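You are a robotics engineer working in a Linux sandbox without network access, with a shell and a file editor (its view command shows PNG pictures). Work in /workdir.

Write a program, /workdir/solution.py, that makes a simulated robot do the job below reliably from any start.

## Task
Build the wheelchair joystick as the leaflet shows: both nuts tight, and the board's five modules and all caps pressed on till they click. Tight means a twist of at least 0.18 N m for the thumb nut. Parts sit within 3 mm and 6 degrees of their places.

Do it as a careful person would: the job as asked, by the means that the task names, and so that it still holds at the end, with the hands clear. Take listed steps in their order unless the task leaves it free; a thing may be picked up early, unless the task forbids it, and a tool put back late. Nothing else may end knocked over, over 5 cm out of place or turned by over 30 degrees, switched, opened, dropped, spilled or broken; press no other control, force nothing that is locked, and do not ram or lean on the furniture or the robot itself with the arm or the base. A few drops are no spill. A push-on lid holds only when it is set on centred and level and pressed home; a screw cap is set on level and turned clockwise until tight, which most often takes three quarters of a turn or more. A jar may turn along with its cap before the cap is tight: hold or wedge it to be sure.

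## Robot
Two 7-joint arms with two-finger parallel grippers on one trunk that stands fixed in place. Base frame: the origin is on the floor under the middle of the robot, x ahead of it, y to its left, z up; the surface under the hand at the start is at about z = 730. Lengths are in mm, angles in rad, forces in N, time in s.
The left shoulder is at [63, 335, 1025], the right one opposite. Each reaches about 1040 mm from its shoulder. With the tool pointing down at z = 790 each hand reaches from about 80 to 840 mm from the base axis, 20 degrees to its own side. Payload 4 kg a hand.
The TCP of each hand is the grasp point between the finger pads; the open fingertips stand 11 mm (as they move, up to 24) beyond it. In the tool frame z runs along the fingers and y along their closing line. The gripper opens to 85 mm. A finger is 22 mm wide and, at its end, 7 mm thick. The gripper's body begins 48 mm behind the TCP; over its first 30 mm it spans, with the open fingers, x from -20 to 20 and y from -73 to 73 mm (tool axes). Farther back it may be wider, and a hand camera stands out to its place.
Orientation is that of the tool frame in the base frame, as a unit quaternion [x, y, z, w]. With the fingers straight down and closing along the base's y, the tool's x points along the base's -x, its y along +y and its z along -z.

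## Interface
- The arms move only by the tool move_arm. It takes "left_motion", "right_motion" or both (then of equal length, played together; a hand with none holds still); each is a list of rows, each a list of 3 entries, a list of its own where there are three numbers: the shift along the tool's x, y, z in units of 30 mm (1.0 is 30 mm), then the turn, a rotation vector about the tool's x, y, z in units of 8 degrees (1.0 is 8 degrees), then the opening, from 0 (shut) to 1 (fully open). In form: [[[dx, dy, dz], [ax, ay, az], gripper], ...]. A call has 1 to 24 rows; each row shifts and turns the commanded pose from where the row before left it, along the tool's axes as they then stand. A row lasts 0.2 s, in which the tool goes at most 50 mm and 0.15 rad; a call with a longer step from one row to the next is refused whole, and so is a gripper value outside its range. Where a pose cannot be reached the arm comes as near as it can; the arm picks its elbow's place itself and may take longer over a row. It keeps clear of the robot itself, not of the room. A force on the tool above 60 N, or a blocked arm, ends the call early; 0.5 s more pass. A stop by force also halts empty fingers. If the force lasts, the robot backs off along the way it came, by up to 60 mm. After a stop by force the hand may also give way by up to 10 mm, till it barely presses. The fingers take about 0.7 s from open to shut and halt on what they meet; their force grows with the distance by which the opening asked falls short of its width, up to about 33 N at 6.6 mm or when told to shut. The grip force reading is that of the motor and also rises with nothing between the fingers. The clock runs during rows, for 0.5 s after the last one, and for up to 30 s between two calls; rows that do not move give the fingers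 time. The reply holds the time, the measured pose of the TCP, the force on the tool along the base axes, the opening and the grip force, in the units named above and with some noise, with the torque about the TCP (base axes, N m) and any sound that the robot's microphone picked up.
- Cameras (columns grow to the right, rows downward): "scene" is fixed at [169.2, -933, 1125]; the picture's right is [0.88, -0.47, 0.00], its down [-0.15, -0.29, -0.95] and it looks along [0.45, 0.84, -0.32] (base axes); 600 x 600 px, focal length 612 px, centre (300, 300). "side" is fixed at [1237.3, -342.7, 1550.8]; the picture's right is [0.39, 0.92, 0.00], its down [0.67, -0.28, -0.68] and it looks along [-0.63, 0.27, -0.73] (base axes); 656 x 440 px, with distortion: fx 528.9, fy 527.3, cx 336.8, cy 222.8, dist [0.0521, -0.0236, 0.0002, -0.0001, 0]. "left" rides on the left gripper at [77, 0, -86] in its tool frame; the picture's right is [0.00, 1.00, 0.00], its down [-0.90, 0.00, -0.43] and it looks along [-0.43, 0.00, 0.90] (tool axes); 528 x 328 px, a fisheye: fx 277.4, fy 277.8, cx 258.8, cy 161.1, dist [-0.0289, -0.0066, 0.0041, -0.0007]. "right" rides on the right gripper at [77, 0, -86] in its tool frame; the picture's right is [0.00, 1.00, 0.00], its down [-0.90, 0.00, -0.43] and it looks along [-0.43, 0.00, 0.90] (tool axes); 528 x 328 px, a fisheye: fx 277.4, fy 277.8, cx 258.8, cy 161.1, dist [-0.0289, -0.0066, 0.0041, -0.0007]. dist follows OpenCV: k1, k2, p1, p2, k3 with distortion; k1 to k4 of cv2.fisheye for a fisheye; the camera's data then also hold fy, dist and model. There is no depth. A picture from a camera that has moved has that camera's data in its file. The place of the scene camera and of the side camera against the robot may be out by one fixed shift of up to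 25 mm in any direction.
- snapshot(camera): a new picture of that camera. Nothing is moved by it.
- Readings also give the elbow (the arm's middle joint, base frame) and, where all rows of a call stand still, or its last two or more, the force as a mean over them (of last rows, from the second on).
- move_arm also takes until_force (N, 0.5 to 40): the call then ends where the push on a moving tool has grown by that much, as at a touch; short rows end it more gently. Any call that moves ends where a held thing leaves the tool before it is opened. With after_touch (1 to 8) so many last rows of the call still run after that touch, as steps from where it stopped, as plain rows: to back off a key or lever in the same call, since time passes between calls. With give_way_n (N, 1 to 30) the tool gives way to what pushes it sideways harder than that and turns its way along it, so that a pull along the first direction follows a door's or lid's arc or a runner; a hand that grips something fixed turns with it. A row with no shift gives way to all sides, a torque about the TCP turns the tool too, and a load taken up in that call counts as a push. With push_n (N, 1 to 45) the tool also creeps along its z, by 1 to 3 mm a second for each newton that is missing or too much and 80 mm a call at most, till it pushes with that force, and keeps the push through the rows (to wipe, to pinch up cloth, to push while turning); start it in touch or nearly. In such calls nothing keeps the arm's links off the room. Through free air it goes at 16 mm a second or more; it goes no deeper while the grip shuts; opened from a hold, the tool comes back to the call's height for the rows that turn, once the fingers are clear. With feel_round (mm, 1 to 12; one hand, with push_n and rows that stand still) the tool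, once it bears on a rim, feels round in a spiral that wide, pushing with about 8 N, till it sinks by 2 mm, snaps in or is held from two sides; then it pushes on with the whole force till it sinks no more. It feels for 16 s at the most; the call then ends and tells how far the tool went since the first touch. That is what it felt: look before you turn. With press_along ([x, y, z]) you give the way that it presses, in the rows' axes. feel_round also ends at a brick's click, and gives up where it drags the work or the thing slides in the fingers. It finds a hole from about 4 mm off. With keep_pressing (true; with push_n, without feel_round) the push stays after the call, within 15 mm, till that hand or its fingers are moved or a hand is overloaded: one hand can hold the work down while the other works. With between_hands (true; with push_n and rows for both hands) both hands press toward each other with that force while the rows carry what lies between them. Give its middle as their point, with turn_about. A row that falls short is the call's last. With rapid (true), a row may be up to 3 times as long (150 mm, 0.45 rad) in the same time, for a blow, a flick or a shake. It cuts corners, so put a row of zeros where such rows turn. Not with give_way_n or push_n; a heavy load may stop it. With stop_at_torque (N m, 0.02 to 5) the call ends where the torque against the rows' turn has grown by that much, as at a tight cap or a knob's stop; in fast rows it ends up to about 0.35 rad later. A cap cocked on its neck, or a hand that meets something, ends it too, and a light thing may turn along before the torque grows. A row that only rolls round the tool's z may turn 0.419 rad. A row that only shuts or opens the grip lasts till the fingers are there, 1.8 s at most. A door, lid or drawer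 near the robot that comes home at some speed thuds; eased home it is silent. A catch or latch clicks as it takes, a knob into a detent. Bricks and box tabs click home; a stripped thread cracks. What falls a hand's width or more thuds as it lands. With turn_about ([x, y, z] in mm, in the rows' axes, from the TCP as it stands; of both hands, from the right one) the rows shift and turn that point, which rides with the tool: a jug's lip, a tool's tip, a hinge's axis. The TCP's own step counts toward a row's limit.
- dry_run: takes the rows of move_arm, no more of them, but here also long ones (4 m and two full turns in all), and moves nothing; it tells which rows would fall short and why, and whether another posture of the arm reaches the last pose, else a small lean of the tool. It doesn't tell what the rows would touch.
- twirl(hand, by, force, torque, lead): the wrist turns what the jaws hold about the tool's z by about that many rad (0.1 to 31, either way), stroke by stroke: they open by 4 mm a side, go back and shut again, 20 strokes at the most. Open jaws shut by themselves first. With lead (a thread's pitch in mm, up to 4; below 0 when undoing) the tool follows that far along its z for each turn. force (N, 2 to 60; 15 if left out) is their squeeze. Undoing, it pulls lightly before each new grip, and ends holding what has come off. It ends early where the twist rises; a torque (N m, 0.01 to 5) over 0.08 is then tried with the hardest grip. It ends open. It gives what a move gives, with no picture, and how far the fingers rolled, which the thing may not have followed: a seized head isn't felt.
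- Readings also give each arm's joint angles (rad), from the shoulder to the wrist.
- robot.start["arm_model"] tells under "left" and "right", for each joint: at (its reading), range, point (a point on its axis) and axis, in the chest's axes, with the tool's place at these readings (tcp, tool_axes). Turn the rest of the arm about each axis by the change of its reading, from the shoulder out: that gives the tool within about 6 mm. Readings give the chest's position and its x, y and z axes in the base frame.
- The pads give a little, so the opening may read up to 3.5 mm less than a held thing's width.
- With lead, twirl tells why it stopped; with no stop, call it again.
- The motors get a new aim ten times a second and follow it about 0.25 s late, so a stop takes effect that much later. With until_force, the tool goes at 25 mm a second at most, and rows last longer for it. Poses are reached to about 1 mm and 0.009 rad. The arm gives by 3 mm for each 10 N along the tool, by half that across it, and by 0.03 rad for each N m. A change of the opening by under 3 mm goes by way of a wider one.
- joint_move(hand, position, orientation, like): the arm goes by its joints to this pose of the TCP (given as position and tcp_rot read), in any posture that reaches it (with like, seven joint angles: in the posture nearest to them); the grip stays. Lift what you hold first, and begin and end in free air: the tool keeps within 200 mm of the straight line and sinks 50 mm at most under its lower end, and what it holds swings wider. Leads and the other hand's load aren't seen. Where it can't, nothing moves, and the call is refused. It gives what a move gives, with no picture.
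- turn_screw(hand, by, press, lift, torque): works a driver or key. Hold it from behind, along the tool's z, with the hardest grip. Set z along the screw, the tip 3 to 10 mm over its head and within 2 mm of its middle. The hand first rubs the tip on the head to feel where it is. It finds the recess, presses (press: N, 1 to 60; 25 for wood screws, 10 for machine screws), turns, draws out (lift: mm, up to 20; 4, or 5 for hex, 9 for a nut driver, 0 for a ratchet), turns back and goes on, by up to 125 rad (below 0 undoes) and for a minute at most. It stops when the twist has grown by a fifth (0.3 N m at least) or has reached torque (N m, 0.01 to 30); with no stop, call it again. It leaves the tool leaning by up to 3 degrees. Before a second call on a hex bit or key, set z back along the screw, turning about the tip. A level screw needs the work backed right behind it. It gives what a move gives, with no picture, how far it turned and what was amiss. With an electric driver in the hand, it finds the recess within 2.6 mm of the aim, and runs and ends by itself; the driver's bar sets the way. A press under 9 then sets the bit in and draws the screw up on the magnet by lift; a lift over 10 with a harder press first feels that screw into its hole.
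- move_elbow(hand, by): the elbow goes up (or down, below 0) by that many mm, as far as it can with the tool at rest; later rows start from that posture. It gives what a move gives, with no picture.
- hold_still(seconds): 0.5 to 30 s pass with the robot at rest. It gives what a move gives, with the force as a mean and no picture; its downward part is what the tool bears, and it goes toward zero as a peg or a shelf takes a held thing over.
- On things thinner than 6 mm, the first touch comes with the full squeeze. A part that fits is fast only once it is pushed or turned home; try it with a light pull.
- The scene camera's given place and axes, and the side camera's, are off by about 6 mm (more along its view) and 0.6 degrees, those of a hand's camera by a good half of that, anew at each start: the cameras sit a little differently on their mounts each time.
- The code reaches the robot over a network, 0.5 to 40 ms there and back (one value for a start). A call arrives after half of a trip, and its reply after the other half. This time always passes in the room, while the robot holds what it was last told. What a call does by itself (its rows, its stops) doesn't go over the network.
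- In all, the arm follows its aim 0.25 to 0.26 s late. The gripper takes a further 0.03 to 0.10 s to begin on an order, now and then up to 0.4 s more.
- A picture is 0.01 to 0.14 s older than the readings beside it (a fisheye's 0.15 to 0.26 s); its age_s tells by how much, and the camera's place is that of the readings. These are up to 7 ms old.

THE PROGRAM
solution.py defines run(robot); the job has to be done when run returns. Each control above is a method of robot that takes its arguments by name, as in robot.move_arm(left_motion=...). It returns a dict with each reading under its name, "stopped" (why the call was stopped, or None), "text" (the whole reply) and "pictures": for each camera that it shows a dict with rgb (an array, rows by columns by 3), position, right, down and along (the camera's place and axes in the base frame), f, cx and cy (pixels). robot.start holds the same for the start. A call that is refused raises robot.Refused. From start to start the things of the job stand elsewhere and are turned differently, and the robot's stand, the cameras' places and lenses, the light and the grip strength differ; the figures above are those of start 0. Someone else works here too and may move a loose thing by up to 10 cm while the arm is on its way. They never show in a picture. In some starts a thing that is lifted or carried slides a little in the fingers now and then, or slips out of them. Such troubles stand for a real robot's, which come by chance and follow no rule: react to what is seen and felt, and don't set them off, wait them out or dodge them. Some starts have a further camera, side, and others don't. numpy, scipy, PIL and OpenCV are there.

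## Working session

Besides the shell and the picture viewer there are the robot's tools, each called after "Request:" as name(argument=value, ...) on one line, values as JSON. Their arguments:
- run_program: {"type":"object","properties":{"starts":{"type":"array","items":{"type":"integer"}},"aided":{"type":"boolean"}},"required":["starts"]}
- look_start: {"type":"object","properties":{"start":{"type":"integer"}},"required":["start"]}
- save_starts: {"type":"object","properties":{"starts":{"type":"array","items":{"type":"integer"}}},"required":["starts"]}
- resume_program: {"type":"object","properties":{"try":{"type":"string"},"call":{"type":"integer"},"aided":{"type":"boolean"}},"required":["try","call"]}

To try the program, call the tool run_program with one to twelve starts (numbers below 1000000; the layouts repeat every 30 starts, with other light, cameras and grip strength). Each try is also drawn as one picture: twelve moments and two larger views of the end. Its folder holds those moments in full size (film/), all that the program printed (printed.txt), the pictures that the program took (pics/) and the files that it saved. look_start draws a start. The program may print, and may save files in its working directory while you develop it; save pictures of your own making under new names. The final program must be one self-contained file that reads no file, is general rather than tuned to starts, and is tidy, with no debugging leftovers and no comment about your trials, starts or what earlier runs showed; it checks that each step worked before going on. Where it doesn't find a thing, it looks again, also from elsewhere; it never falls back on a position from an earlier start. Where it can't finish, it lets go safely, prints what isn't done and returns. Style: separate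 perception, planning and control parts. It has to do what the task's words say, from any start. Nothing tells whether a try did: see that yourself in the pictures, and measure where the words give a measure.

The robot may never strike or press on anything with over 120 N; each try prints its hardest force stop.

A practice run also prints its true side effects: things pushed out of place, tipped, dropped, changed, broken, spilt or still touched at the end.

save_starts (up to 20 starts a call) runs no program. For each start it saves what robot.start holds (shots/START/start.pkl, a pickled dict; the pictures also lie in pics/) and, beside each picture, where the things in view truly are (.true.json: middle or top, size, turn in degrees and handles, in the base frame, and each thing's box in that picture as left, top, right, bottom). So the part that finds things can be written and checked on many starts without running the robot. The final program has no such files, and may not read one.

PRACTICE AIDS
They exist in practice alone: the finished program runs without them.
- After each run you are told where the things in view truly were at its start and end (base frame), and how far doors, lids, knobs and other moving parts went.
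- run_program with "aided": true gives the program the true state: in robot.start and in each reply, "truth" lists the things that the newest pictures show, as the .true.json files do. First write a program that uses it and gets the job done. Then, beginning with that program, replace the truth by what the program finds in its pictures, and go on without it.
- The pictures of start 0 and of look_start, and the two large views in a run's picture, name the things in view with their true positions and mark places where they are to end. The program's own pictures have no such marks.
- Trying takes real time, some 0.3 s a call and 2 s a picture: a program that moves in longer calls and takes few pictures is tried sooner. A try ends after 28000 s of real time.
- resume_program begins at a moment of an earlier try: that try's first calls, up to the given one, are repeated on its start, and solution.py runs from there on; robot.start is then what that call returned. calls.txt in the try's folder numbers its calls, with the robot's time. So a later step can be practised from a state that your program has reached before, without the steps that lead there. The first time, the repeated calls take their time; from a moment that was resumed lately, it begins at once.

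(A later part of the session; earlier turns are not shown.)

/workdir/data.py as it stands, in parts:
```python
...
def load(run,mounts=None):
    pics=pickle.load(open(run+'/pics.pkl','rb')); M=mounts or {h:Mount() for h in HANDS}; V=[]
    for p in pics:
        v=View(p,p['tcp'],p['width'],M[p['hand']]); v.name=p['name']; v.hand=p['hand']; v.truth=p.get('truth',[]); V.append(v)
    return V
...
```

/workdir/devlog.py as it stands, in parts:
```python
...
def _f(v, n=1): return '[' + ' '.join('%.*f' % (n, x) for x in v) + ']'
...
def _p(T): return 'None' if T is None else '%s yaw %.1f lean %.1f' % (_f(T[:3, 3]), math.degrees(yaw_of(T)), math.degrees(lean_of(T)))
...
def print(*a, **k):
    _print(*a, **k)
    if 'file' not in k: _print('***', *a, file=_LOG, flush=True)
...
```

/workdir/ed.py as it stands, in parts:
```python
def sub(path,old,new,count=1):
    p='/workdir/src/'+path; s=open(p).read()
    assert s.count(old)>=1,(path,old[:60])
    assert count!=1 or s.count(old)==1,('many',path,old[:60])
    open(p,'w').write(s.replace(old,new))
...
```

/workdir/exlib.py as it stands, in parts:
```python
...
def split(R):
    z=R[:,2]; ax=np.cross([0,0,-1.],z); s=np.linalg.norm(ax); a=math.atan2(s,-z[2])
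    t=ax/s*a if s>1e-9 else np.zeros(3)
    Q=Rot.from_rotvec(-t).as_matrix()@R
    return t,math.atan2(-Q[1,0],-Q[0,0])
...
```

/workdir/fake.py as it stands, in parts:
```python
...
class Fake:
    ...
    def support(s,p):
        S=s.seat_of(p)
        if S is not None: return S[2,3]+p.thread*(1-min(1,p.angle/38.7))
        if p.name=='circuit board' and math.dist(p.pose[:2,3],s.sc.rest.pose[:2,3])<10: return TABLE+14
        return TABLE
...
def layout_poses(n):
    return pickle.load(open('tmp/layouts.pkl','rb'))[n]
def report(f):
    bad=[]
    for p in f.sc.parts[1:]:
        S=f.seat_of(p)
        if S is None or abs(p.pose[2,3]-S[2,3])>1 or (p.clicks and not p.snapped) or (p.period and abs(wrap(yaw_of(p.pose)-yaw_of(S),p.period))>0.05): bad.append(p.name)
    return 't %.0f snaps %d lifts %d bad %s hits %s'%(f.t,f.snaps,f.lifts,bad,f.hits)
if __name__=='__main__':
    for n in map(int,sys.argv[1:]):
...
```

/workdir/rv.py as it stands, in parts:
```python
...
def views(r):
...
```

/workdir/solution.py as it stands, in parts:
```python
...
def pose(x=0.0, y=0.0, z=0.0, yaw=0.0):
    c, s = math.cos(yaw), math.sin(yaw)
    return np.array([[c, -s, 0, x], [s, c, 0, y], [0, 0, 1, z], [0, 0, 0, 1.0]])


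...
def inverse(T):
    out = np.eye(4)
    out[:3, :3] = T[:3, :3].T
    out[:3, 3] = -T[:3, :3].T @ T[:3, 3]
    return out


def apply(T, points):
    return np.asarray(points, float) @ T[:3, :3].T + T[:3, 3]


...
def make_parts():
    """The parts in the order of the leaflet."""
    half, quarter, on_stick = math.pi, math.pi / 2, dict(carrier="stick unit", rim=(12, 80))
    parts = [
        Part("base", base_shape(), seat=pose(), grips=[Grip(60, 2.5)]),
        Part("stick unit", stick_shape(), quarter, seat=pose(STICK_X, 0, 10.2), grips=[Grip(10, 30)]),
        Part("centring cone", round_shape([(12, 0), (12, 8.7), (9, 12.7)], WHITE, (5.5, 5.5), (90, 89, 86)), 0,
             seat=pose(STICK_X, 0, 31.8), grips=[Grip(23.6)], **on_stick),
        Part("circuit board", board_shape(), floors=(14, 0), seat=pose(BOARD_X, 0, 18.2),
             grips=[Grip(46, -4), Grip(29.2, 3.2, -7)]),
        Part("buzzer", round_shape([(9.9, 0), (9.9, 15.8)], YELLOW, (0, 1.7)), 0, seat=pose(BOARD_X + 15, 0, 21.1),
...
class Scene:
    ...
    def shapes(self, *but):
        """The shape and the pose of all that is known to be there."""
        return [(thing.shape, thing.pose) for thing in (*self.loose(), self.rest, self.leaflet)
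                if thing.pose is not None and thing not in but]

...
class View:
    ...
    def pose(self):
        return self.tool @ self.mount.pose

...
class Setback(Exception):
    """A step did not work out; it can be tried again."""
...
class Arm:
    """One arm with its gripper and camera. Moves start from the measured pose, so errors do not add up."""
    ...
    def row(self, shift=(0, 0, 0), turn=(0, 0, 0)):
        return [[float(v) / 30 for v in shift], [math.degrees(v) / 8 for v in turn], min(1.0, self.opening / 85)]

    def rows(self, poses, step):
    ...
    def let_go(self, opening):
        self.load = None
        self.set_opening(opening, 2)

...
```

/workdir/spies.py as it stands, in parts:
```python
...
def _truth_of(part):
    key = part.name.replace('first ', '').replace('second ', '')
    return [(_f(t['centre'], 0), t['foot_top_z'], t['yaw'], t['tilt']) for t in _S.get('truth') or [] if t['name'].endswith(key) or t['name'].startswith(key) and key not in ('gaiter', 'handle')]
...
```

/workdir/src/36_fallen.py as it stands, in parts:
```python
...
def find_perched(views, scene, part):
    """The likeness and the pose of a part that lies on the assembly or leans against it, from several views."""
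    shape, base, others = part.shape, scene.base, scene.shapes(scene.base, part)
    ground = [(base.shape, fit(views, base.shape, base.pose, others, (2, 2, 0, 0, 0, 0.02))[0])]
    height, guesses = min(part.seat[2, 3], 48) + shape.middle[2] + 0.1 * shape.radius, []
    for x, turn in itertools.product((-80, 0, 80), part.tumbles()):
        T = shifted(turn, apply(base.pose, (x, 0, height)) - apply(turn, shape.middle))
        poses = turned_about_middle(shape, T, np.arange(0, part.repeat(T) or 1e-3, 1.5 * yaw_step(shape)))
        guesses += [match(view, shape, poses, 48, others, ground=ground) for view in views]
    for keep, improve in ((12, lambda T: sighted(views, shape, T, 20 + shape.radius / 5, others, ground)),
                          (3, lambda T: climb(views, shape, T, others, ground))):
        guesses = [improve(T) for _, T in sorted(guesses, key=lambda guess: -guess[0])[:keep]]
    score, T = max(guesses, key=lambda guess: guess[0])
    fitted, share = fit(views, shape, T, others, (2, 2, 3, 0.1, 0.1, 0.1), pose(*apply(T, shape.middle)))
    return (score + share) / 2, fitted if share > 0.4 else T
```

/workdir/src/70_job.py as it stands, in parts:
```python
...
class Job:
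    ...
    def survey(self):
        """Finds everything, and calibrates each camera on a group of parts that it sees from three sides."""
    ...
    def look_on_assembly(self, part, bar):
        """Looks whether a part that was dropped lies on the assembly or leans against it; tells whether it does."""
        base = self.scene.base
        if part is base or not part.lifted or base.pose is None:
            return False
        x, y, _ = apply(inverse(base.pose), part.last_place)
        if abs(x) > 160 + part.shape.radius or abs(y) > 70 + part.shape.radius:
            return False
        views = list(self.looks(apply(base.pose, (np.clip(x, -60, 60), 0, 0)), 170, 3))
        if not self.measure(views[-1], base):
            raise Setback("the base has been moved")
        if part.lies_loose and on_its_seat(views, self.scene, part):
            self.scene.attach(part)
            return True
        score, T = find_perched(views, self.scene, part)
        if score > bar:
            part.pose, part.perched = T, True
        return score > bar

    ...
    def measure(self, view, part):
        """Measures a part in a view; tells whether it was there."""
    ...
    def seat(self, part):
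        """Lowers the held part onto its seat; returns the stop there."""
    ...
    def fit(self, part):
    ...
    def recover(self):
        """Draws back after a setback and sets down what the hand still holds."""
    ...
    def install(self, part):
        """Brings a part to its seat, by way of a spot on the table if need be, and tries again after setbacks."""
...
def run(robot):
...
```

```bash
cd /workdir && export OMP_NUM_THREADS=1 OPENBLAS_NUM_THREADS=1 && cat > e1.py <<'E'
from ed import *
sub('70_job.py','''        if not self.measure(views[-1], base):
            raise Setback("the base has been moved")
''','''        base.pose = fit(views, base.shape, base.pose, self.scene.shapes(base, part), (2, 2, 0, 0, 0, 0.02))[0]
''')
sub('36_fallen.py','''    ground = [(base.shape, fit(views, base.shape, base.pose, others, (2, 2, 0, 0, 0, 0.02))[0])]
    height, guesses = min(part.seat[2, 3], 48) + shape.middle[2] + 0.1 * shape.radius, []
''','''    ground, guesses = [(base.shape, base.pose)], []
    height = min(part.seat[2, 3], 48) + shape.middle[2] + 0.1 * shape.radius
''')
E
python3 e1.py; cat > x3.py <<'E'
# drop tests: the fingers are opened at a random point over the assembly
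_BASES = {0: (645, -92), 1: (614, -35), 2: (650, -119), 3: (654, -46), 4: (583, -76), 5: (503, 45), 6: (515, -170), 7: (618, -103), 8: (506, -24), 9: (450, 65), 10: (583, 61), 11: (443, 77), 12: (543, -17), 13: (492, 12), 14: (459, 4), 15: (562, -78), 16: (422, -101), 17: (678, -178), 18: (743, 30), 19: (466, 79), 20: (414, -137), 21: (613, 98), 22: (634, -74), 23: (564, 22), 24: (504, 110), 25: (574, 18), 26: (513, 29), 27: (604, 98), 28: (515, -60), 29: (518, -36)}
_A1 = [('stick unit', 2), ('centring cone', 2), ('circuit board', 3)]
_A2 = [('stick unit', 0), ('circuit board', 1), ('buzzer', 1), ('fuse', 1), ('radio module', 1), ('display', 1), ('relay', 1)]
_B1 = [('stick unit', 0), ('cover', 3), ('blue cap', 1), ('red cap', 1), ('green cap', 1), ('first thumb nut', 1)]
_B2 = [('stick unit', 0), ('cover', 1), ('gaiter', 2), ('gaiter ring', 1), ('handle', 2), ('handle cap', 1)]
_LANES = {1: _A1, 4: _A1, 5: _A2, 8: _A2, 9: _A2, 10: _B1, 12: _B1, 13: _B1, 15: _B2, 23: _B2, 25: _B2, 26: _B2,
          11: _A1, 14: _A2, 19: _B1, 24: _B2, 28: _A1, 29: _B1}
_C = dict(left=0, phase=None, rng=None, tell=None)
def _caller():
    f, names = _sys._getframe(2), []
    while f: names.append(f.f_code.co_name); f = f.f_back
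    return names
_play = Arm.play
def _chaos_play(self, rows, **options):
    names = _caller(); phase = 'aim' if 'aim' in names and 'travel' in names else 'high' if 'seat' in names and 'travel' in names else 'down' if 'seat' in names and 'advance' in names else None
    if self.load and _C['left'] and phase and phase == _C['phase'] and self.load.part is _C['part']:
        rng = _C['rng']; k = int(len(rows) * rng.uniform(0.75 if phase == 'aim' else 0.1, 0.95)); part = self.load.part
        if k: _play(self, rows[:k], **options)
        self.load = None; self.opening = min(85, self.width + 14)
        _play(self, [[r[0], r[1], self.opening / 85] for r in rows[k:k + 2]] + [self.row()], **options)
        _C['left'] -= 1; _C['phase'] = rng.choice(['aim', 'high', 'high', 'down']); _C['tell'] = part
        part.last_place = self.pose[:3, 3]
        raise Setback('DROP of the %s in phase %s at %s' % (part.name, phase, _f(apply(inverse(_S['job'].scene.base.pose), part.last_place), 0)))
    return _play(self, rows, **options)
Arm.play = _chaos_play
_look = Arm.look
def _chaos_look(self):
    v = _look(self)
    if _C['tell'] is not None and _truth_of(_C['tell']):
        b = _S['job'].scene.base.pose
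        print('LANDED', _truth_of(_C['tell']), 'base', _p(b), 'stick', _truth_of(_S['job'].scene.part('stick unit'))); _C['tell'] = None
    return v
Arm.look = _chaos_look
def _build(self):
    self.survey(); b = self.scene.base.pose
    layout = min(_BASES, key=lambda n: math.dist(_BASES[n], b[:2, 3]))
    _C['rng'] = np.random.default_rng(int(abs(self.arm.mount.pose[0, 3]) * 1e4))
    for name, drops in _LANES.get(layout, _A1):
        part = self.scene.part(name); _C.update(left=drops, part=part, phase=_C['rng'].choice(['aim', 'high', 'high', 'down']))
        try:
            self.install(part); print('Fitted the', name, 'at t', round(_S['t']))
        except Failure as e:
            print('FAILURE', e)
            if name in ('stick unit', 'circuit board', 'cover'): return
            part.pose = part.last_place = None; self.scene.parts.remove(part)
            try: self.recover()
            except (Setback, Failure): pass
Job.build = _build
Job.screw_down = lambda self, part, tool: self.arm.let_go(self.arm.width + 8)
E
./mk.sh dev x3.py; python3 -c "import ast;ast.parse(open('solution.py').read())"; cat > t51.py <<'E'
exec(open('fake.py').read().split("if __name__")[0])
import os; os.chdir('tmp')
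exec(open('../devlog.py').read()); os.chdir('..')
exec(open('x3.py').read())
_LANES={n:[('stick unit',1),('circuit board',1)] for n in range(30)}
f=Fake(1,layout_poses(1),1); run(f); print(report(f))
E
timeout 500 python3 t51.py
```

```text
2357 lines
   FAKE dropped stick unit 28.05814694337039
Setback: DROP of the stick unit in phase down at [-55 0 85].
Fitted the stick unit at t 88
   FAKE dropped circuit board 65.86313169042296
Setback: DROP of the circuit board in phase down at [32 0 94].
Fitted the circuit board at t 126
The joystick is built.
time 130 calls 81 pics 28 cpu 90
t 130 snaps 28 lifts 2 bad ['centring cone', 'buzzer', 'fuse', 'radio module', 'display', 'relay', 'cover', 'first thumb nut', 'second thumb nut', 'blue cap', 'red cap', 'green cap', 'yellow cap', 'gaiter', 'gaiter ring', 'handle', 'handle cap'] hits {}
```

Request:
run_program(starts=[301,305,310,315,304,308,312,323], aided=true)

```text
start 301: the program ran to its end; ended at 256 s after 112 calls; force stops 0; side effects: none; picture: runs/020_start301/film.png
truly, at the start (base frame, mm): joystick base middle [614.0, -35.0, 760.0], turned -97.0 degrees; stick unit middle [529.0, 387.0, 777.0], turned 109.0 degrees; centring cone middle [726.0, -107.0, 736.0], turned 33.0 degrees; stick gaiter middle [469.0, -188.0, 745.0], turned 93.0 degrees; gaiter ring middle [565.0, -530.0, 735.0], turned -102.0 degrees; goalpost handle middle [719.0, -214.0, 748.0], turned -173.0 degrees; circuit board middle [477.0, 206.0, 748.0], turned -90.0 degrees; joystick cover middle [720.0, 170.0, 752.0], turned -92.0 degrees; handle cap middle [565.0, -429.0, 739.0], turned -89.0 degrees; plug-in fuse middle [431.0, 378.0, 739.0], turned 40.0 degrees; radio module middle [630.0, 340.0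, 740.0], turned -154.0 degrees; buzzer middle [878.0, 90.0, 738.0], turned 2.0 degrees; relay middle [733.0, 403.0, 739.0], turned -31.0 degrees; display middle [429.0, 335.0, 744.0], turned 180.0 degrees; thumb nut middle [654.0, -382.0, 737.0], turned -129.0 degrees; thumb nut middle [739.0, -33.0, 737.0], turned -157.0 degrees
truly, at the end (base frame, mm): joystick base middle [614.0, -35.0, 760.0], turned -97.0 degrees; stick unit middle [621.0, 19.0, 787.0], turned 83.0 degrees; centring cone middle [621.0, 19.0, 768.0], turned 54.0 degrees; stick gaiter middle [469.0, -188.0, 745.0], turned 93.0 degrees; gaiter ring middle [565.0, -530.0, 735.0], turned -102.0 degrees; goalpost handle middle [719.0, -214.0, 748.0], turned -173.0 degrees; circuit board middle [609.0, -68.0, 752.0], turned -97.0 degrees; joystick cover middle [720.0, 170.0, 752.0], turned -92.0 degrees; handle cap middle [565.0, -429.0, 739.0], turned -89.0 degrees; plug-in fuse middle [431.0, 378.0, 739.0], turned 40.0 degrees; radio module middle [630.0, 340.0, 740.0], turned -154.0 degrees; buzzer middle [878.0, 90.0, 738.0], turned 2.0 degrees; relay middle [733.0, 403.0, 739.0], turned -31.0 degrees; display middle [429.0, 335.0, 744.0], turned 180.0 degrees; thumb nut middle [654.0, -382.0, 737.0], turned -129.0 degrees; thumb nut middle [739.0, -33.0, 737.0], turned -157.0 degrees
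Setback: DROP of the stick unit in phase down at [-54 -1 85].
LANDED [('[621 19 787]', [740.0, 834.0], 83.0, 0)] base [613.9 -35.9 730.0] yaw -97.4 lean 0.0 stick [('[621 19 787]', [740.0, 834.0], 83.0, 0)]
Fitted the stick unit at t 143
Setback: DROP of the centring cone in phase down at [-56 -1 140].
LANDED [('[621 19 768]', [762.0, 775.0], 54.0, 0)] base [613.4 -35.4 730.0] yaw -97.3 lean 0.0 stick [('[621 19 787]', [740.0, 834.0], 83.0, 0)]
Fitted the centring cone at t 195
Setback: DROP of the circuit board in phase down at [32 -0 87].
LANDED [('[609 -68 752]', [748.0, 756.0], -97.0, 0)] base [613.4 -35.3 730.0] yaw -97.1 lean 0.0 stick [('[621 19 787]', [740.0, 834.0], 83.0, 0)]
Fitted the circuit board at t 250
The joystick is built.
time 256 calls 112 pics 36 cpu 97

start 305: the program ran to its end; ended at 1832 s after 826 calls; force stops 0; side effects: none; picture: runs/020_start305/film.png
truly, at the start (base frame, mm): joystick base middle [503.0, 45.0, 760.0], turned -109.0 degrees; stick unit middle [392.0, 36.0, 777.0], turned 30.0 degrees; centring cone middle [632.0, -2.0, 736.0], turned -41.0 degrees; stick gaiter middle [661.0, -302.0, 745.0], turned 9.0 degrees; gaiter ring middle [576.0, -166.0, 735.0], turned 99.0 degrees; goalpost handle middle [571.0, -361.0, 748.0], turned -112.0 degrees; circuit board middle [523.0, 250.0, 748.0], turned -102.0 degrees; joystick cover middle [694.0, 273.0, 752.0], turned -89.0 degrees; handle cap middle [376.0, -243.0, 739.0], turned -107.0 degrees; plug-in fuse middle [541.0, 492.0, 739.0], turned 177.0 degrees; radio module middle [735.0, 87.0, 740.0], turned -99.0 degrees; buzzer middle [789.0, 280.0, 738.0], turned -32.0 degrees; relay middle [520.0, 401.0, 739.0], turned -50.0 degrees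; display middle [411.0, 342.0, 744.0], turned 21.0 degrees; thumb nut middle [553.0, -256.0, 737.0], turned -118.0 degrees; thumb nut middle [744.0, -77.0, 737.0], turned -78.0 degrees
truly, at the end (base frame, mm): 
Fitted the stick unit at t 118
Setback: DROP of the circuit board in phase aim at [30 -95 81].
LANDED [('[403 49 734]', [730.0, 738.0], -111.0, 0)] base [501.9 45.5 730.0] yaw -109.9 lean 0.0 stick [('[521 97 787]', [740.0, 834.0], 70.0, 0)]
Fitted the circuit board at t 176
Setback: the buzzer slipped out of the fingers.
Setback: DROP of the buzzer in phase high at [47 -1 98].
LANDED [('[477 -25 764]', [756.0, 772.0], 171.0, 0)] base [502.6 45.4 730.0] yaw -109.9 lean 0.0 stick [('[521 97 787]', [740.0, 834.0], 70.0, 0)]
Fitted the buzzer at t 358
Setback: DROP of the fuse in phase high at [68 -0 90].
LANDED [('[468 -23 760]', [756.0, 764.0], -78.0, 90)] base [502.1 44.4 730.0] yaw -109.7 lean 0.0 stick [('[521 97 787]', [740.0, 834.0], 70.0, 0)]
Setback: the fuse is not between the fingers.
Setback: the fuse has been moved.
Fitted the fuse at t 580
Setback: DROP of the radio module in phase aim at [112 0 121].
LANDED [('[457 -130 734]', [730.0, 738.0], 15.0, 90)] base [502.4 44.6 730.0] yaw -109.9 lean 0.0 stick [('[521 97 787]', [740.0, 834.0], 70.0, 0)]
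Setback: the radio module did not go onto its seat.
Setback: the radio module did not go onto its seat.
Setback: the radio module did not go onto its seat.
Setback: the radio module did not go onto its seat.
Setback: the radio module did not go onto its seat.
Setback: the radio module did not go onto its seat.
Setback: the radio module did not go onto its seat.
Setback: the radio module did not go onto its seat.
Setback: the radio module did not go onto its seat.
FAILURE the radio module could not be fitted
Setback: DROP of the display in phase high at [-1 -1 86].
Setback: the display slipped out of the fingers.
Fitted the display at t 1675
Setback: DROP of the relay in phase down at [23 -0 94].
Fitted the relay at t 1827
The joystick is built.
time 1832 calls 826 pics 136 cpu 550

start 310: the program ran to its end; ended at 2049 s after 533 calls; force stops 0; side effects: none; picture: runs/020_start310/film.png
truly, at the start (base frame, mm): joystick base middle [583.0, 61.0, 760.0], turned 95.0 degrees; stick unit middle [454.0, 199.0, 777.0], turned -25.0 degrees; centring cone middle [443.0, 372.0, 736.0], turned 21.0 degrees; stick gaiter middle [588.0, -207.0, 745.0], turned -89.0 degrees; gaiter ring middle [702.0, -208.0, 735.0], turned -111.0 degrees; goalpost handle middle [683.0, -308.0, 748.0], turned 179.0 degrees; circuit board middle [629.0, 291.0, 748.0], turned -102.0 degrees; joystick cover middle [733.0, 360.0, 752.0], turned -93.0 degrees; handle cap middle [740.0, -40.0, 739.0], turned -93.0 degrees; plug-in fuse middle [477.0, 456.0, 739.0], turned 30.0 degrees; radio module middle [503.0, 119.0, 740.0], turned -169.0 degrees; buzzer middle [559.0, 367.0, 738.0], turned -87.0 degrees; relay middle [479.0, 284.0, 739.0], turned -52.0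 degrees; display middle [525.0, 417.0, 744.0], turned -88.0 degrees; thumb nut middle [706.0, 168.0, 737.0], turned -167.0 degrees; thumb nut middle [508.0, 72.0, 737.0], turned 146.0 degrees
truly, at the end (base frame, mm): joystick base middle [586.0, 61.0, 760.0], turned 94.0 degrees; stick unit middle [550.0, 4.0, 758.0], turned -86.0 degrees; centring cone middle [443.0, 372.0, 736.0], turned 21.0 degrees; stick gaiter middle [592.0, -215.0, 745.0], turned -87.0 degrees; gaiter ring middle [702.0, -208.0, 735.0], turned -111.0 degrees; goalpost handle middle [683.0, -308.0, 748.0], turned 179.0 degrees; circuit board middle [629.0, 291.0, 748.0], turned -102.0 degrees; joystick cover middle [630.0, -120.0, 751.0], turned -2.0 degrees; handle cap middle [740.0, -40.0, 739.0], turned -93.0 degrees; plug-in fuse middle [477.0, 456.0, 739.0], turned 30.0 degrees; radio module middle [480.0, 126.0, 734.0], turned -11.0 degrees; buzzer middle [559.0, 367.0, 738.0], turned -87.0 degrees; relay middle [479.0, 284.0, 739.0], turned -52.0 degrees; display middle [525.0, 417.0, 744.0], turned -88.0 degrees; thumb nut middle [706.0, 168.0, 737.0], turned -167.0 degrees; thumb nut middle [467.0, 81.0, 737.0], turned 157.0 degrees
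Fitted the stick unit at t 121
Setback: DROP of the cover in phase high at [5 1 161].
LANDED [('[507 105 760]', [730.0, 790.0], 80.0, 90)] base [583.4 61.6 730.0] yaw 95.0 lean 0.0 stick [('[548 3 758]', [740.0, 776.0], -85.0, 90)]
Setback: the cover has been moved.
Setback: the cover has been moved.
Setback: the cover has been moved.
Setback: the cover has been moved.
Setback: the cover has been moved.
Setback: the cover has been moved.
Setback: the cover has been moved.
FAILURE the cover could not be fitted
The joystick is built.
time 2049 calls 533 pics 203 cpu 1719

start 315: the program ran to its end; ended at 726 s after 334 calls; force stops 0; side effects: none; picture: runs/020_start315/film.png
truly, at the start (base frame, mm): joystick base middle [563.0, -78.0, 760.0], turned 10.0 degrees; stick unit middle [352.0, -9.0, 777.0], turned 177.0 degrees; centring cone middle [417.0, 290.0, 736.0], turned 166.0 degrees; stick gaiter middle [469.0, -594.0, 745.0], turned 20.0 degrees; gaiter ring middle [528.0, -290.0, 735.0], turned 3.0 degrees; goalpost handle middle [488.0, -206.0, 748.0], turned 119.0 degrees; circuit board middle [518.0, 168.0, 748.0], turned -78.0 degrees; joystick cover middle [629.0, 156.0, 752.0], turned -100.0 degrees; handle cap middle [770.0, -402.0, 739.0], turned -164.0 degrees; plug-in fuse middle [397.0, 55.0, 739.0], turned 0.0 degrees; radio module middle [367.0, 328.0, 740.0], turned 137.0 degrees; buzzer middle [459.0, 13.0, 738.0], turned -71.0 degrees; relay middle [427.0, 124.0, 739.0], turned -70.0 degrees; display middle [390.0, 193.0, 744.0], turned 92.0 degrees; thumb nut middle [595.0, -212.0, 737.0], turned -17.0 degrees; thumb nut middle [358.0, -181.0, 737.0], turned 94.0 degrees
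truly, at the end (base frame, mm): joystick base middle [563.0, -78.0, 760.0], turned 10.0 degrees; stick unit middle [508.0, -87.0, 787.0], turned -170.0 degrees; centring cone middle [417.0, 290.0, 736.0], turned 166.0 degrees; stick gaiter middle [509.0, -88.0, 793.0], turned 108.0 degrees; gaiter ring middle [509.0, -89.0, 786.0], turned 20.0 degrees; goalpost handle middle [509.0, -88.0, 829.0], turned -170.0 degrees; circuit board middle [518.0, 168.0, 748.0], turned -78.0 degrees; joystick cover middle [564.0, -78.0, 762.0], turned 10.0 degrees; handle cap middle [508.0, -87.0, 832.0], turned 164.0 degrees; plug-in fuse middle [397.0, 55.0, 739.0], turned 0.0 degrees; radio module middle [367.0, 328.0, 740.0], turned 137.0 degrees; buzzer middle [313.0, 493.0, 740.0], turned 92.0 degrees; relay middle [427.0, 124.0, 739.0], turned -70.0 degrees; display middle [390.0, 193.0, 744.0], turned 92.0 degrees; thumb nut middle [601.0, -218.0, 737.0], turned 1.0 degrees; thumb nut middle [358.0, -181.0, 737.0], turned 94.0 degrees
Fitted the stick unit at t 122
Setback: DROP of the cover in phase high at [4 25 163].
LANDED [('[536 2 752]', [730.0, 775.0], 17.0, 0)] base [562.0 -78.0 730.0] yaw 9.9 lean 0.0 stick [('[509 -88 787]', [740.0, 834.0], -170.0, 0)]
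Fitted the cover at t 200
Setback: DROP of the gaiter in phase high at [-53 -1 157].
LANDED [('[509 -88 793]', [778.0, 809.0], 108.0, 0)] base [563.7 -78.6 730.0] yaw 10.0 lean 0.0 stick [('[509 -88 787]', [740.0, 834.0], -170.0, 0)]
Fitted the gaiter at t 254
Setback: DROP of the gaiter ring in phase aim at [-34 -38 146].
LANDED [('[564 -201 735]', [730.0, 741.0], -20.0, 180)] base [563.6 -78.6 730.0] yaw 10.2 lean 0.0 stick [('[509 -88 787]', [740.0, 834.0], -170.0, 0)]
Fitted the gaiter ring at t 327
Setback: DROP of the handle in phase down at [-55 2 139].
LANDED [('[509 -88 829]', [811.0, 847.0], -170.0, 0)] base [562.8 -78.5 730.0] yaw 10.3 lean 0.0 stick [('[509 -88 787]', [740.0, 834.0], -170.0, 0)]
Fitted the handle at t 368
Setback: DROP of the handle cap in phase high at [-57 1 157].
LANDED [('[507 -74 832]', [823.0, 841.0], -106.0, 0)] base [563.3 -78.4 730.0] yaw 10.3 lean 0.0 stick [('[509 -88 787]', [740.0, 834.0], -170.0, 0)]
Setback: the handle cap shifted in the fingers.
Fitted the handle cap at t 721
The joystick is built.
time 726 calls 334 pics 73 cpu 197

start 304: the program ran to its end; ended at 494 s after 233 calls; force stops 0; side effects: none; picture: runs/020_start304/film.png
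truly, at the start (base frame, mm): joystick base middle [583.0, -76.0, 760.0], turned 59.0 degrees; stick unit middle [432.0, -78.0, 777.0], turned -35.0 degrees; centring cone middle [469.0, 268.0, 736.0], turned -170.0 degrees; stick gaiter middle [762.0, -279.0, 745.0], turned -91.0 degrees; gaiter ring middle [704.0, -360.0, 735.0], turned 61.0 degrees; goalpost handle middle [875.0, -297.0, 748.0], turned 120.0 degrees; circuit board middle [609.0, 273.0, 748.0], turned -77.0 degrees; joystick cover middle [842.0, 285.0, 752.0], turned 15.0 degrees; handle cap middle [753.0, 8.0, 739.0], turned -14.0 degrees; plug-in fuse middle [397.0, 166.0, 739.0], turned -18.0 degrees; radio module middle [614.0, 387.0, 740.0], turned 34.0 degrees; buzzer middle [563.0, 104.0, 738.0], turned 116.0 degrees; relay middle [613.0, 174.0, 739.0], turned -39.0 degrees; display middle [659.0, 395.0, 744.0], turned 125.0 degrees; thumb nut middle [439.0, -17.0, 737.0], turned 50.0 degrees; thumb nut middle [654.0, -240.0, 737.0], turned 26.0 degrees
truly, at the end (base frame, mm): joystick base middle [583.0, -76.0, 760.0], turned 59.0 degrees; stick unit middle [555.0, -123.0, 787.0], turned -31.0 degrees; centring cone middle [556.0, -123.0, 768.0], turned 36.0 degrees; stick gaiter middle [762.0, -279.0, 745.0], turned -91.0 degrees; gaiter ring middle [704.0, -360.0, 735.0], turned 61.0 degrees; goalpost handle middle [875.0, -297.0, 748.0], turned 120.0 degrees; circuit board middle [600.0, -49.0, 752.0], turned 59.0 degrees; joystick cover middle [842.0, 285.0, 752.0], turned 15.0 degrees; handle cap middle [753.0, 8.0, 739.0], turned -14.0 degrees; plug-in fuse middle [397.0, 166.0, 739.0], turned -18.0 degrees; radio module middle [614.0, 387.0, 740.0], turned 34.0 degrees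; buzzer middle [563.0, 104.0, 738.0], turned 116.0 degrees; relay middle [613.0, 174.0, 739.0], turned -39.0 degrees; display middle [659.0, 395.0, 744.0], turned 125.0 degrees; thumb nut middle [439.0, -17.0, 737.0], turned 50.0 degrees; thumb nut middle [654.0, -240.0, 737.0], turned 26.0 degrees
Setback: DROP of the stick unit in phase high at [-55 -1 98].
LANDED [('[555 -123 787]', [740.0, 834.0], -31.0, 0)] base [583.2 -76.2 730.0] yaw 59.1 lean 0.0 stick [('[555 -123 787]', [740.0, 834.0], -31.0, 0)]
Fitted the stick unit at t 138
Setback: DROP of the centring cone in phase aim at [-27 16 152].
LANDED [('[599 -10 747]', [740.0, 753.0], 143.0, 180)] base [583.8 -76.2 730.0] yaw 59.1 lean 0.0 stick [('[555 -123 787]', [740.0, 834.0], -31.0, 0)]
Setback: DROP of the centring cone in phase high at [-54 -1 154].
LANDED [('[556 -123 768]', [762.0, 775.0], 36.0, 0)] base [583.5 -76.1 730.0] yaw 59.2 lean 0.0 stick [('[555 -123 787]', [740.0, 834.0], -31.0, 0)]
Fitted the centring cone at t 362
Setback: DROP of the circuit board in phase high at [31 49 99].
LANDED [('[538 -13 734]', [730.0, 738.0], 64.0, 0)] base [583.5 -75.6 730.0] yaw 59.0 lean 0.0 stick [('[555 -123 787]', [740.0, 834.0], -31.0, 0)]
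Setback: DROP of the circuit board in phase aim at [25 97 87].
LANDED [('[517 2 734]', [730.0, 738.0], 57.0, 0)] base [583.5 -75.6 730.0] yaw 59.0 lean 0.0 stick [('[555 -123 787]', [740.0, 834.0], -31.0, 0)]
Setback: DROP of the circuit board in phase high at [26 62 93].
LANDED [('[528 -7 734]', [730.0, 738.0], 59.0, 0)] base [583.4 -76.0 730.0] yaw 59.1 lean 0.0 stick [('[555 -123 787]', [740.0, 834.0], -31.0, 0)]
Fitted the circuit board at t 489
The joystick is built.
time 494 calls 233 pics 57 cpu 161

start 308: the program ran to its end; ended at 1002 s after 476 calls; force stops 0; side effects: none; picture: runs/020_start308/film.png
truly, at the start (base frame, mm): joystick base middle [506.0, -24.0, 760.0], turned -90.0 degrees; stick unit middle [676.0, 4.0, 777.0], turned 20.0 degrees; centring cone middle [327.0, -20.0, 736.0], turned -75.0 degrees; stick gaiter middle [341.0, -242.0, 745.0], turned -145.0 degrees; gaiter ring middle [416.0, -459.0, 735.0], turned 57.0 degrees; goalpost handle middle [814.0, -354.0, 748.0], turned -150.0 degrees; circuit board middle [454.0, 265.0, 748.0], turned -86.0 degrees; joystick cover middle [628.0, 188.0, 752.0], turned 71.0 degrees; handle cap middle [584.0, -253.0, 739.0], turned 93.0 degrees; plug-in fuse middle [588.0, 396.0, 739.0], turned 122.0 degrees; radio module middle [468.0, 441.0, 740.0], turned -140.0 degrees; buzzer middle [618.0, 433.0, 738.0], turned 174.0 degrees; relay middle [511.0, 140.0, 739.0], turned -78.0 degrees; display middle [550.0, 351.0, 744.0], turned 165.0 degrees; thumb nut middle [406.0, -5.0, 737.0], turned 104.0 degrees; thumb nut middle [460.0, -260.0, 737.0], turned 156.0 degrees
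truly, at the end (base frame, mm): joystick base middle [506.0, -24.0, 760.0], turned -90.0 degrees; stick unit middle [506.0, 31.0, 787.0], turned 0.0 degrees; centring cone middle [327.0, -20.0, 736.0], turned -75.0 degrees; stick gaiter middle [341.0, -242.0, 745.0], turned -145.0 degrees; gaiter ring middle [416.0, -459.0, 735.0], turned 57.0 degrees; goalpost handle middle [814.0, -354.0, 748.0], turned -150.0 degrees; circuit board middle [506.0, -56.0, 752.0], turned -90.0 degrees; joystick cover middle [628.0, 188.0, 752.0], turned 71.0 degrees; handle cap middle [584.0, -253.0, 739.0], turned 93.0 degrees; plug-in fuse middle [506.0, -92.0, 761.0], turned 90.0 degrees; radio module middle [506.0, -108.0, 762.0], turned 90.0 degrees; buzzer middle [506.0, -71.0, 759.0], turned 175.0 degrees; relay middle [506.0, -46.0, 761.0], turned -90.0 degrees; display middle [506.0, -20.0, 765.0], turned 90.0 degrees; thumb nut middle [406.0, -5.0, 737.0], turned 104.0 degrees; thumb nut middle [460.0, -260.0, 737.0], turned 156.0 degrees
Fitted the stick unit at t 126
Setback: DROP of the circuit board in phase aim at [32 -96 82].
LANDED [('[426 -54 742]', [730.0, 755.0], -99.0, 22)] base [505.1 -23.4 730.0] yaw -90.4 lean 0.0 stick [('[506 31 787]', [740.0, 834.0], 0.0, 0)]
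Setback: the fingers did not shut on the circuit board.
Fitted the circuit board at t 194
Setback: DROP of the buzzer in phase aim at [75 -1 111].
LANDED [('[511 -46 763]', [749.0, 776.0], 179.0, 30)] base [505.7 -24.3 730.0] yaw -90.2 lean 0.0 stick [('[506 31 787]', [740.0, 834.0], 0.0, 0)]
Fitted the buzzer at t 338
Setback: DROP of the fuse in phase down at [68 -1 76].
LANDED [('[507 -93 762]', [752.0, 771.0], 89.0, 0)] base [506.0 -24.4 730.0] yaw -90.1 lean 0.0 stick [('[506 31 787]', [740.0, 834.0], 0.0, 0)]
Fitted the fuse at t 471
Setback: DROP of the radio module in phase high at [88 -2 112].
LANDED [('[628 -61 734]', [730.0, 738.0], 125.0, 90)] base [506.4 -24.3 730.0] yaw -90.1 lean 0.0 stick [('[506 31 787]', [740.0, 834.0], 0.0, 0)]
Setback: the right arm fell short.
Setback: the radio module is not between the fingers.
Setback: the radio module is not between the fingers.
Setback: the radio module is not between the fingers.
Setback: the radio module is not between the fingers.
Setback: the radio module is not between the fingers.
Setback: the radio module is not between the fingers.
Setback: the radio module is not between the fingers.
Setback: the radio module is not between the fingers.
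Fitted the radio module at t 724
Setback: DROP of the display in phase down at [-4 1 75].
LANDED [('[506 -21 767]', [752.0, 781.0], 91.0, 0)] base [506.1 -24.1 730.0] yaw -90.1 lean 0.0 stick [('[506 31 787]', [740.0, 834.0], 0.0, 0)]
Fitted the display at t 860
Setback: DROP of the relay in phase high at [23 -0 103].
LANDED [('[508 -68 777]', [767.0, 786.0], -94.0, 0)] base [506.6 -24.1 730.0] yaw -90.0 lean 0.0 stick [('[506 31 787]', [740.0, 834.0], 0.0, 0)]
Fitted the relay at t 996
The joystick is built.
time 1002 calls 476 pics 104 cpu 403

start 312: the program ran to its end; ended at 1638 s after 545 calls; force stops 0; side effects: joy nut1 on the floor; picture: runs/020_start312/film.png
truly, at the start (base frame, mm): joystick base middle [543.0, -17.0, 760.0], turned 113.0 degrees; stick unit middle [396.0, 201.0, 777.0], turned 96.0 degrees; centring cone middle [336.0, -155.0, 736.0], turned 50.0 degrees; stick gaiter middle [461.0, -437.0, 745.0], turned 118.0 degrees; gaiter ring middle [413.0, -145.0, 735.0], turned -18.0 degrees; goalpost handle middle [617.0, -533.0, 748.0], turned -97.0 degrees; circuit board middle [479.0, 201.0, 748.0], turned -99.0 degrees; joystick cover middle [746.0, 277.0, 752.0], turned -11.0 degrees; handle cap middle [359.0, -541.0, 739.0], turned 2.0 degrees; plug-in fuse middle [608.0, 187.0, 739.0], turned -104.0 degrees; radio module middle [404.0, 64.0, 740.0], turned 170.0 degrees; buzzer middle [564.0, 328.0, 738.0], turned 103.0 degrees; relay middle [448.0, 372.0, 739.0], turned 113.0 degrees; display middle [349.0, 416.0, 744.0], turned 178.0 degrees; thumb nut middle [327.0, 71.0, 737.0], turned 119.0 degrees; thumb nut middle [533.0, -395.0, 737.0], turned -71.0 degrees
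truly, at the end (base frame, mm): joystick base middle [543.0, -17.0, 760.0], turned 113.0 degrees; stick unit middle [565.0, -67.0, 787.0], turned 113.0 degrees; centring cone middle [336.0, -155.0, 736.0], turned 50.0 degrees; stick gaiter middle [461.0, -437.0, 745.0], turned 118.0 degrees; gaiter ring middle [413.0, -145.0, 735.0], turned -18.0 degrees; goalpost handle middle [617.0, -533.0, 748.0], turned -97.0 degrees; circuit board middle [479.0, 201.0, 748.0], turned -99.0 degrees; joystick cover middle [544.0, -17.0, 762.0], turned 113.0 degrees; handle cap middle [359.0, -541.0, 739.0], turned 2.0 degrees; plug-in fuse middle [608.0, 187.0, 739.0], turned -104.0 degrees; radio module middle [322.0, 22.0, 734.0], turned 14.0 degrees; buzzer middle [564.0, 328.0, 738.0], turned 103.0 degrees; relay middle [448.0, 372.0, 739.0], turned 113.0 degrees; display middle [349.0, 416.0, 744.0], turned 178.0 degrees; thumb nut middle [327.0, 71.0, 737.0], turned 119.0 degrees; thumb nut middle [-492.0, 1437.0, 13.0], turned -59.0 degrees
Fitted the stick unit at t 123
Setback: DROP of the cover in phase down at [4 -1 147].
LANDED [('[544 -17 762]', [740.0, 785.0], 113.0, 0)] base [543.5 -16.9 730.0] yaw 113.2 lean 0.0 stick [('[565 -67 787]', [740.0, 834.0], 113.0, 0)]
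Fitted the cover at t 182
Setback: DROP of the blue cap in phase aim at [57 33 111].
Fitted the blue cap at t 305
Setback: DROP of the red cap in phase aim at [38 13 118].
Fitted the red cap at t 448
Setback: DROP of the green cap in phase down at [36 -15 91].
Fitted the green cap at t 590
Setback: DROP of the first thumb nut in phase aim at [134 10 111].
LANDED [('[327 71 737]', [730.0, 744.0], 119.0, 0), ('[-409 1297 13]', [-4.0, 30.0], -59.0, 90)] base [544.4 -17.3 730.0] yaw 112.7 lean 0.0 stick [('[565 -67 787]', [740.0, 834.0], 113.0, 0)]
Setback: the first thumb nut has been moved.
Setback: no way was found to reach the first thumb nut.
Setback: no way was found to reach the first thumb nut.
Setback: the first thumb nut has been moved.
Setback: no way was found to reach the first thumb nut.
Setback: no way was found to reach the first thumb nut.
Setback: no way was found to reach the first thumb nut.
Setback: no way was found to reach the first thumb nut.
Setback: no way was found to reach the first thumb nut.
Setback: no way was found to reach the first thumb nut.
Setback: no way was found to reach the first thumb nut.
FAILURE the first thumb nut could not be fitted
The joystick is built.
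time 1638 calls 545 pics 174 cpu 781

start 323: the program ran to its end; ended at 1330 s after 505 calls; force stops 0; side effects: none; picture: runs/020_start323/film.png
truly, at the start (base frame, mm): joystick base middle [564.0, 22.0, 760.0], turned -88.0 degrees; stick unit middle [756.0, 374.0, 777.0], turned 12.0 degrees; centring cone middle [447.0, 299.0, 736.0], turned 123.0 degrees; stick gaiter middle [486.0, -166.0, 745.0], turned -54.0 degrees; gaiter ring middle [506.0, -284.0, 735.0], turned -27.0 degrees; goalpost handle middle [704.0, -403.0, 748.0], turned -117.0 degrees; circuit board middle [544.0, 338.0, 748.0], turned -78.0 degrees; joystick cover middle [677.0, 189.0, 752.0], turned -84.0 degrees; handle cap middle [556.0, -349.0, 739.0], turned 0.0 degrees; plug-in fuse middle [378.0, 28.0, 739.0], turned 68.0 degrees; radio module middle [579.0, 208.0, 740.0], turned 65.0 degrees; buzzer middle [453.0, 374.0, 738.0], turned -142.0 degrees; relay middle [397.0, 154.0, 739.0], turned -38.0 degrees; display middle [503.0, 183.0, 744.0], turned 128.0 degrees; thumb nut middle [606.0, -203.0, 737.0], turned 41.0 degrees; thumb nut middle [703.0, -211.0, 737.0], turned 8.0 degrees
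truly, at the end (base frame, mm): joystick base middle [564.0, 22.0, 760.0], turned -88.0 degrees; stick unit middle [561.0, 77.0, 787.0], turned 2.0 degrees; centring cone middle [447.0, 299.0, 736.0], turned 123.0 degrees; stick gaiter middle [620.0, 97.0, 745.0], turned -87.0 degrees; gaiter ring middle [562.0, 75.0, 783.0], turned 1.0 degrees; goalpost handle middle [561.0, 77.0, 829.0], turned 93.0 degrees; circuit board middle [544.0, 338.0, 748.0], turned -78.0 degrees; joystick cover middle [564.0, 21.0, 762.0], turned -87.0 degrees; handle cap middle [561.0, 77.0, 832.0], turned 54.0 degrees; plug-in fuse middle [378.0, 28.0, 739.0], turned 68.0 degrees; radio module middle [579.0, 208.0, 740.0], turned 65.0 degrees; buzzer middle [453.0, 374.0, 738.0], turned -142.0 degrees; relay middle [391.0, 159.0, 739.0], turned -51.0 degrees; display middle [503.0, 183.0, 744.0], turned 128.0 degrees; thumb nut middle [606.0, -203.0, 737.0], turned 41.0 degrees; thumb nut middle [703.0, -211.0, 737.0], turned 8.0 degrees
Fitted the stick unit at t 121
Setback: DROP of the cover in phase down at [4 0 149].
LANDED [('[564 21 762]', [740.0, 785.0], -87.0, 0)] base [563.2 21.6 730.0] yaw -87.7 lean 0.0 stick [('[562 77 787]', [740.0, 834.0], 1.0, 0)]
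Fitted the cover at t 180
Setback: DROP of the gaiter in phase high at [-52 0 159].
LANDED [('[574 39 793]', [778.0, 809.0], -64.0, 0)] base [564.3 21.7 730.0] yaw -87.4 lean 0.0 stick [('[562 77 787]', [740.0, 834.0], 1.0, 0)]
Setback: DROP of the gaiter in phase high at [-57 2 155].
LANDED [('[614 94 745]', [712.0, 778.0], -158.0, 118)] base [563.6 20.7 730.0] yaw -87.2 lean 0.0 stick [('[562 77 787]', [740.0, 834.0], 1.0, 0)]
Setback: no way was found to reach the gaiter.
Setback: no way was found to reach the gaiter.
Setback: the fingers did not shut on the gaiter.
Setback: no way was found to reach the gaiter.
Setback: no way was found to reach the gaiter.
Setback: the fingers did not shut on the gaiter.
Setback: the fingers did not shut on the gaiter.
FAILURE the gaiter could not be fitted
Setback: the gaiter ring is not between the fingers.
Setback: the gaiter ring has been moved.
Setback: DROP of the gaiter ring in phase down at [-56 1 79].
LANDED [('[562 76 783]', [778.0, 789.0], 1.0, 0)] base [563.9 19.9 730.0] yaw -86.9 lean 0.0 stick [('[562 77 787]', [740.0, 834.0], 1.0, 0)]
Fitted the gaiter ring at t 948
Setback: DROP of the handle in phase down at [-58 1 137].
LANDED [('[447 129 748]', [730.0, 766.0], 87.0, 0)] base [564.2 20.2 730.0] yaw -87.3 lean 0.0 stick [('[561 77 787]', [740.0, 834.0], 1.0, 0)]
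Setback: DROP of the handle in phase high at [-56 2 152].
LANDED [('[561 57 807]', [789.0, 825.0], 93.0, 0)] base [564.0 20.5 730.0] yaw -87.4 lean 0.0 stick [('[561 77 787]', [740.0, 834.0], 2.0, 0)]
Fitted the handle at t 1121
Setback: DROP of the handle cap in phase high at [-54 1 164].
LANDED [('[546 72 832]', [819.0, 846.0], 89.0, 88)] base [563.6 21.5 730.0] yaw -87.4 lean 0.0 stick [('[561 77 787]', [740.0, 834.0], 2.0, 0)]
Fitted the handle cap at t 1325
The joystick is built.
time 1330 calls 505 pics 126 cpu 1098
```

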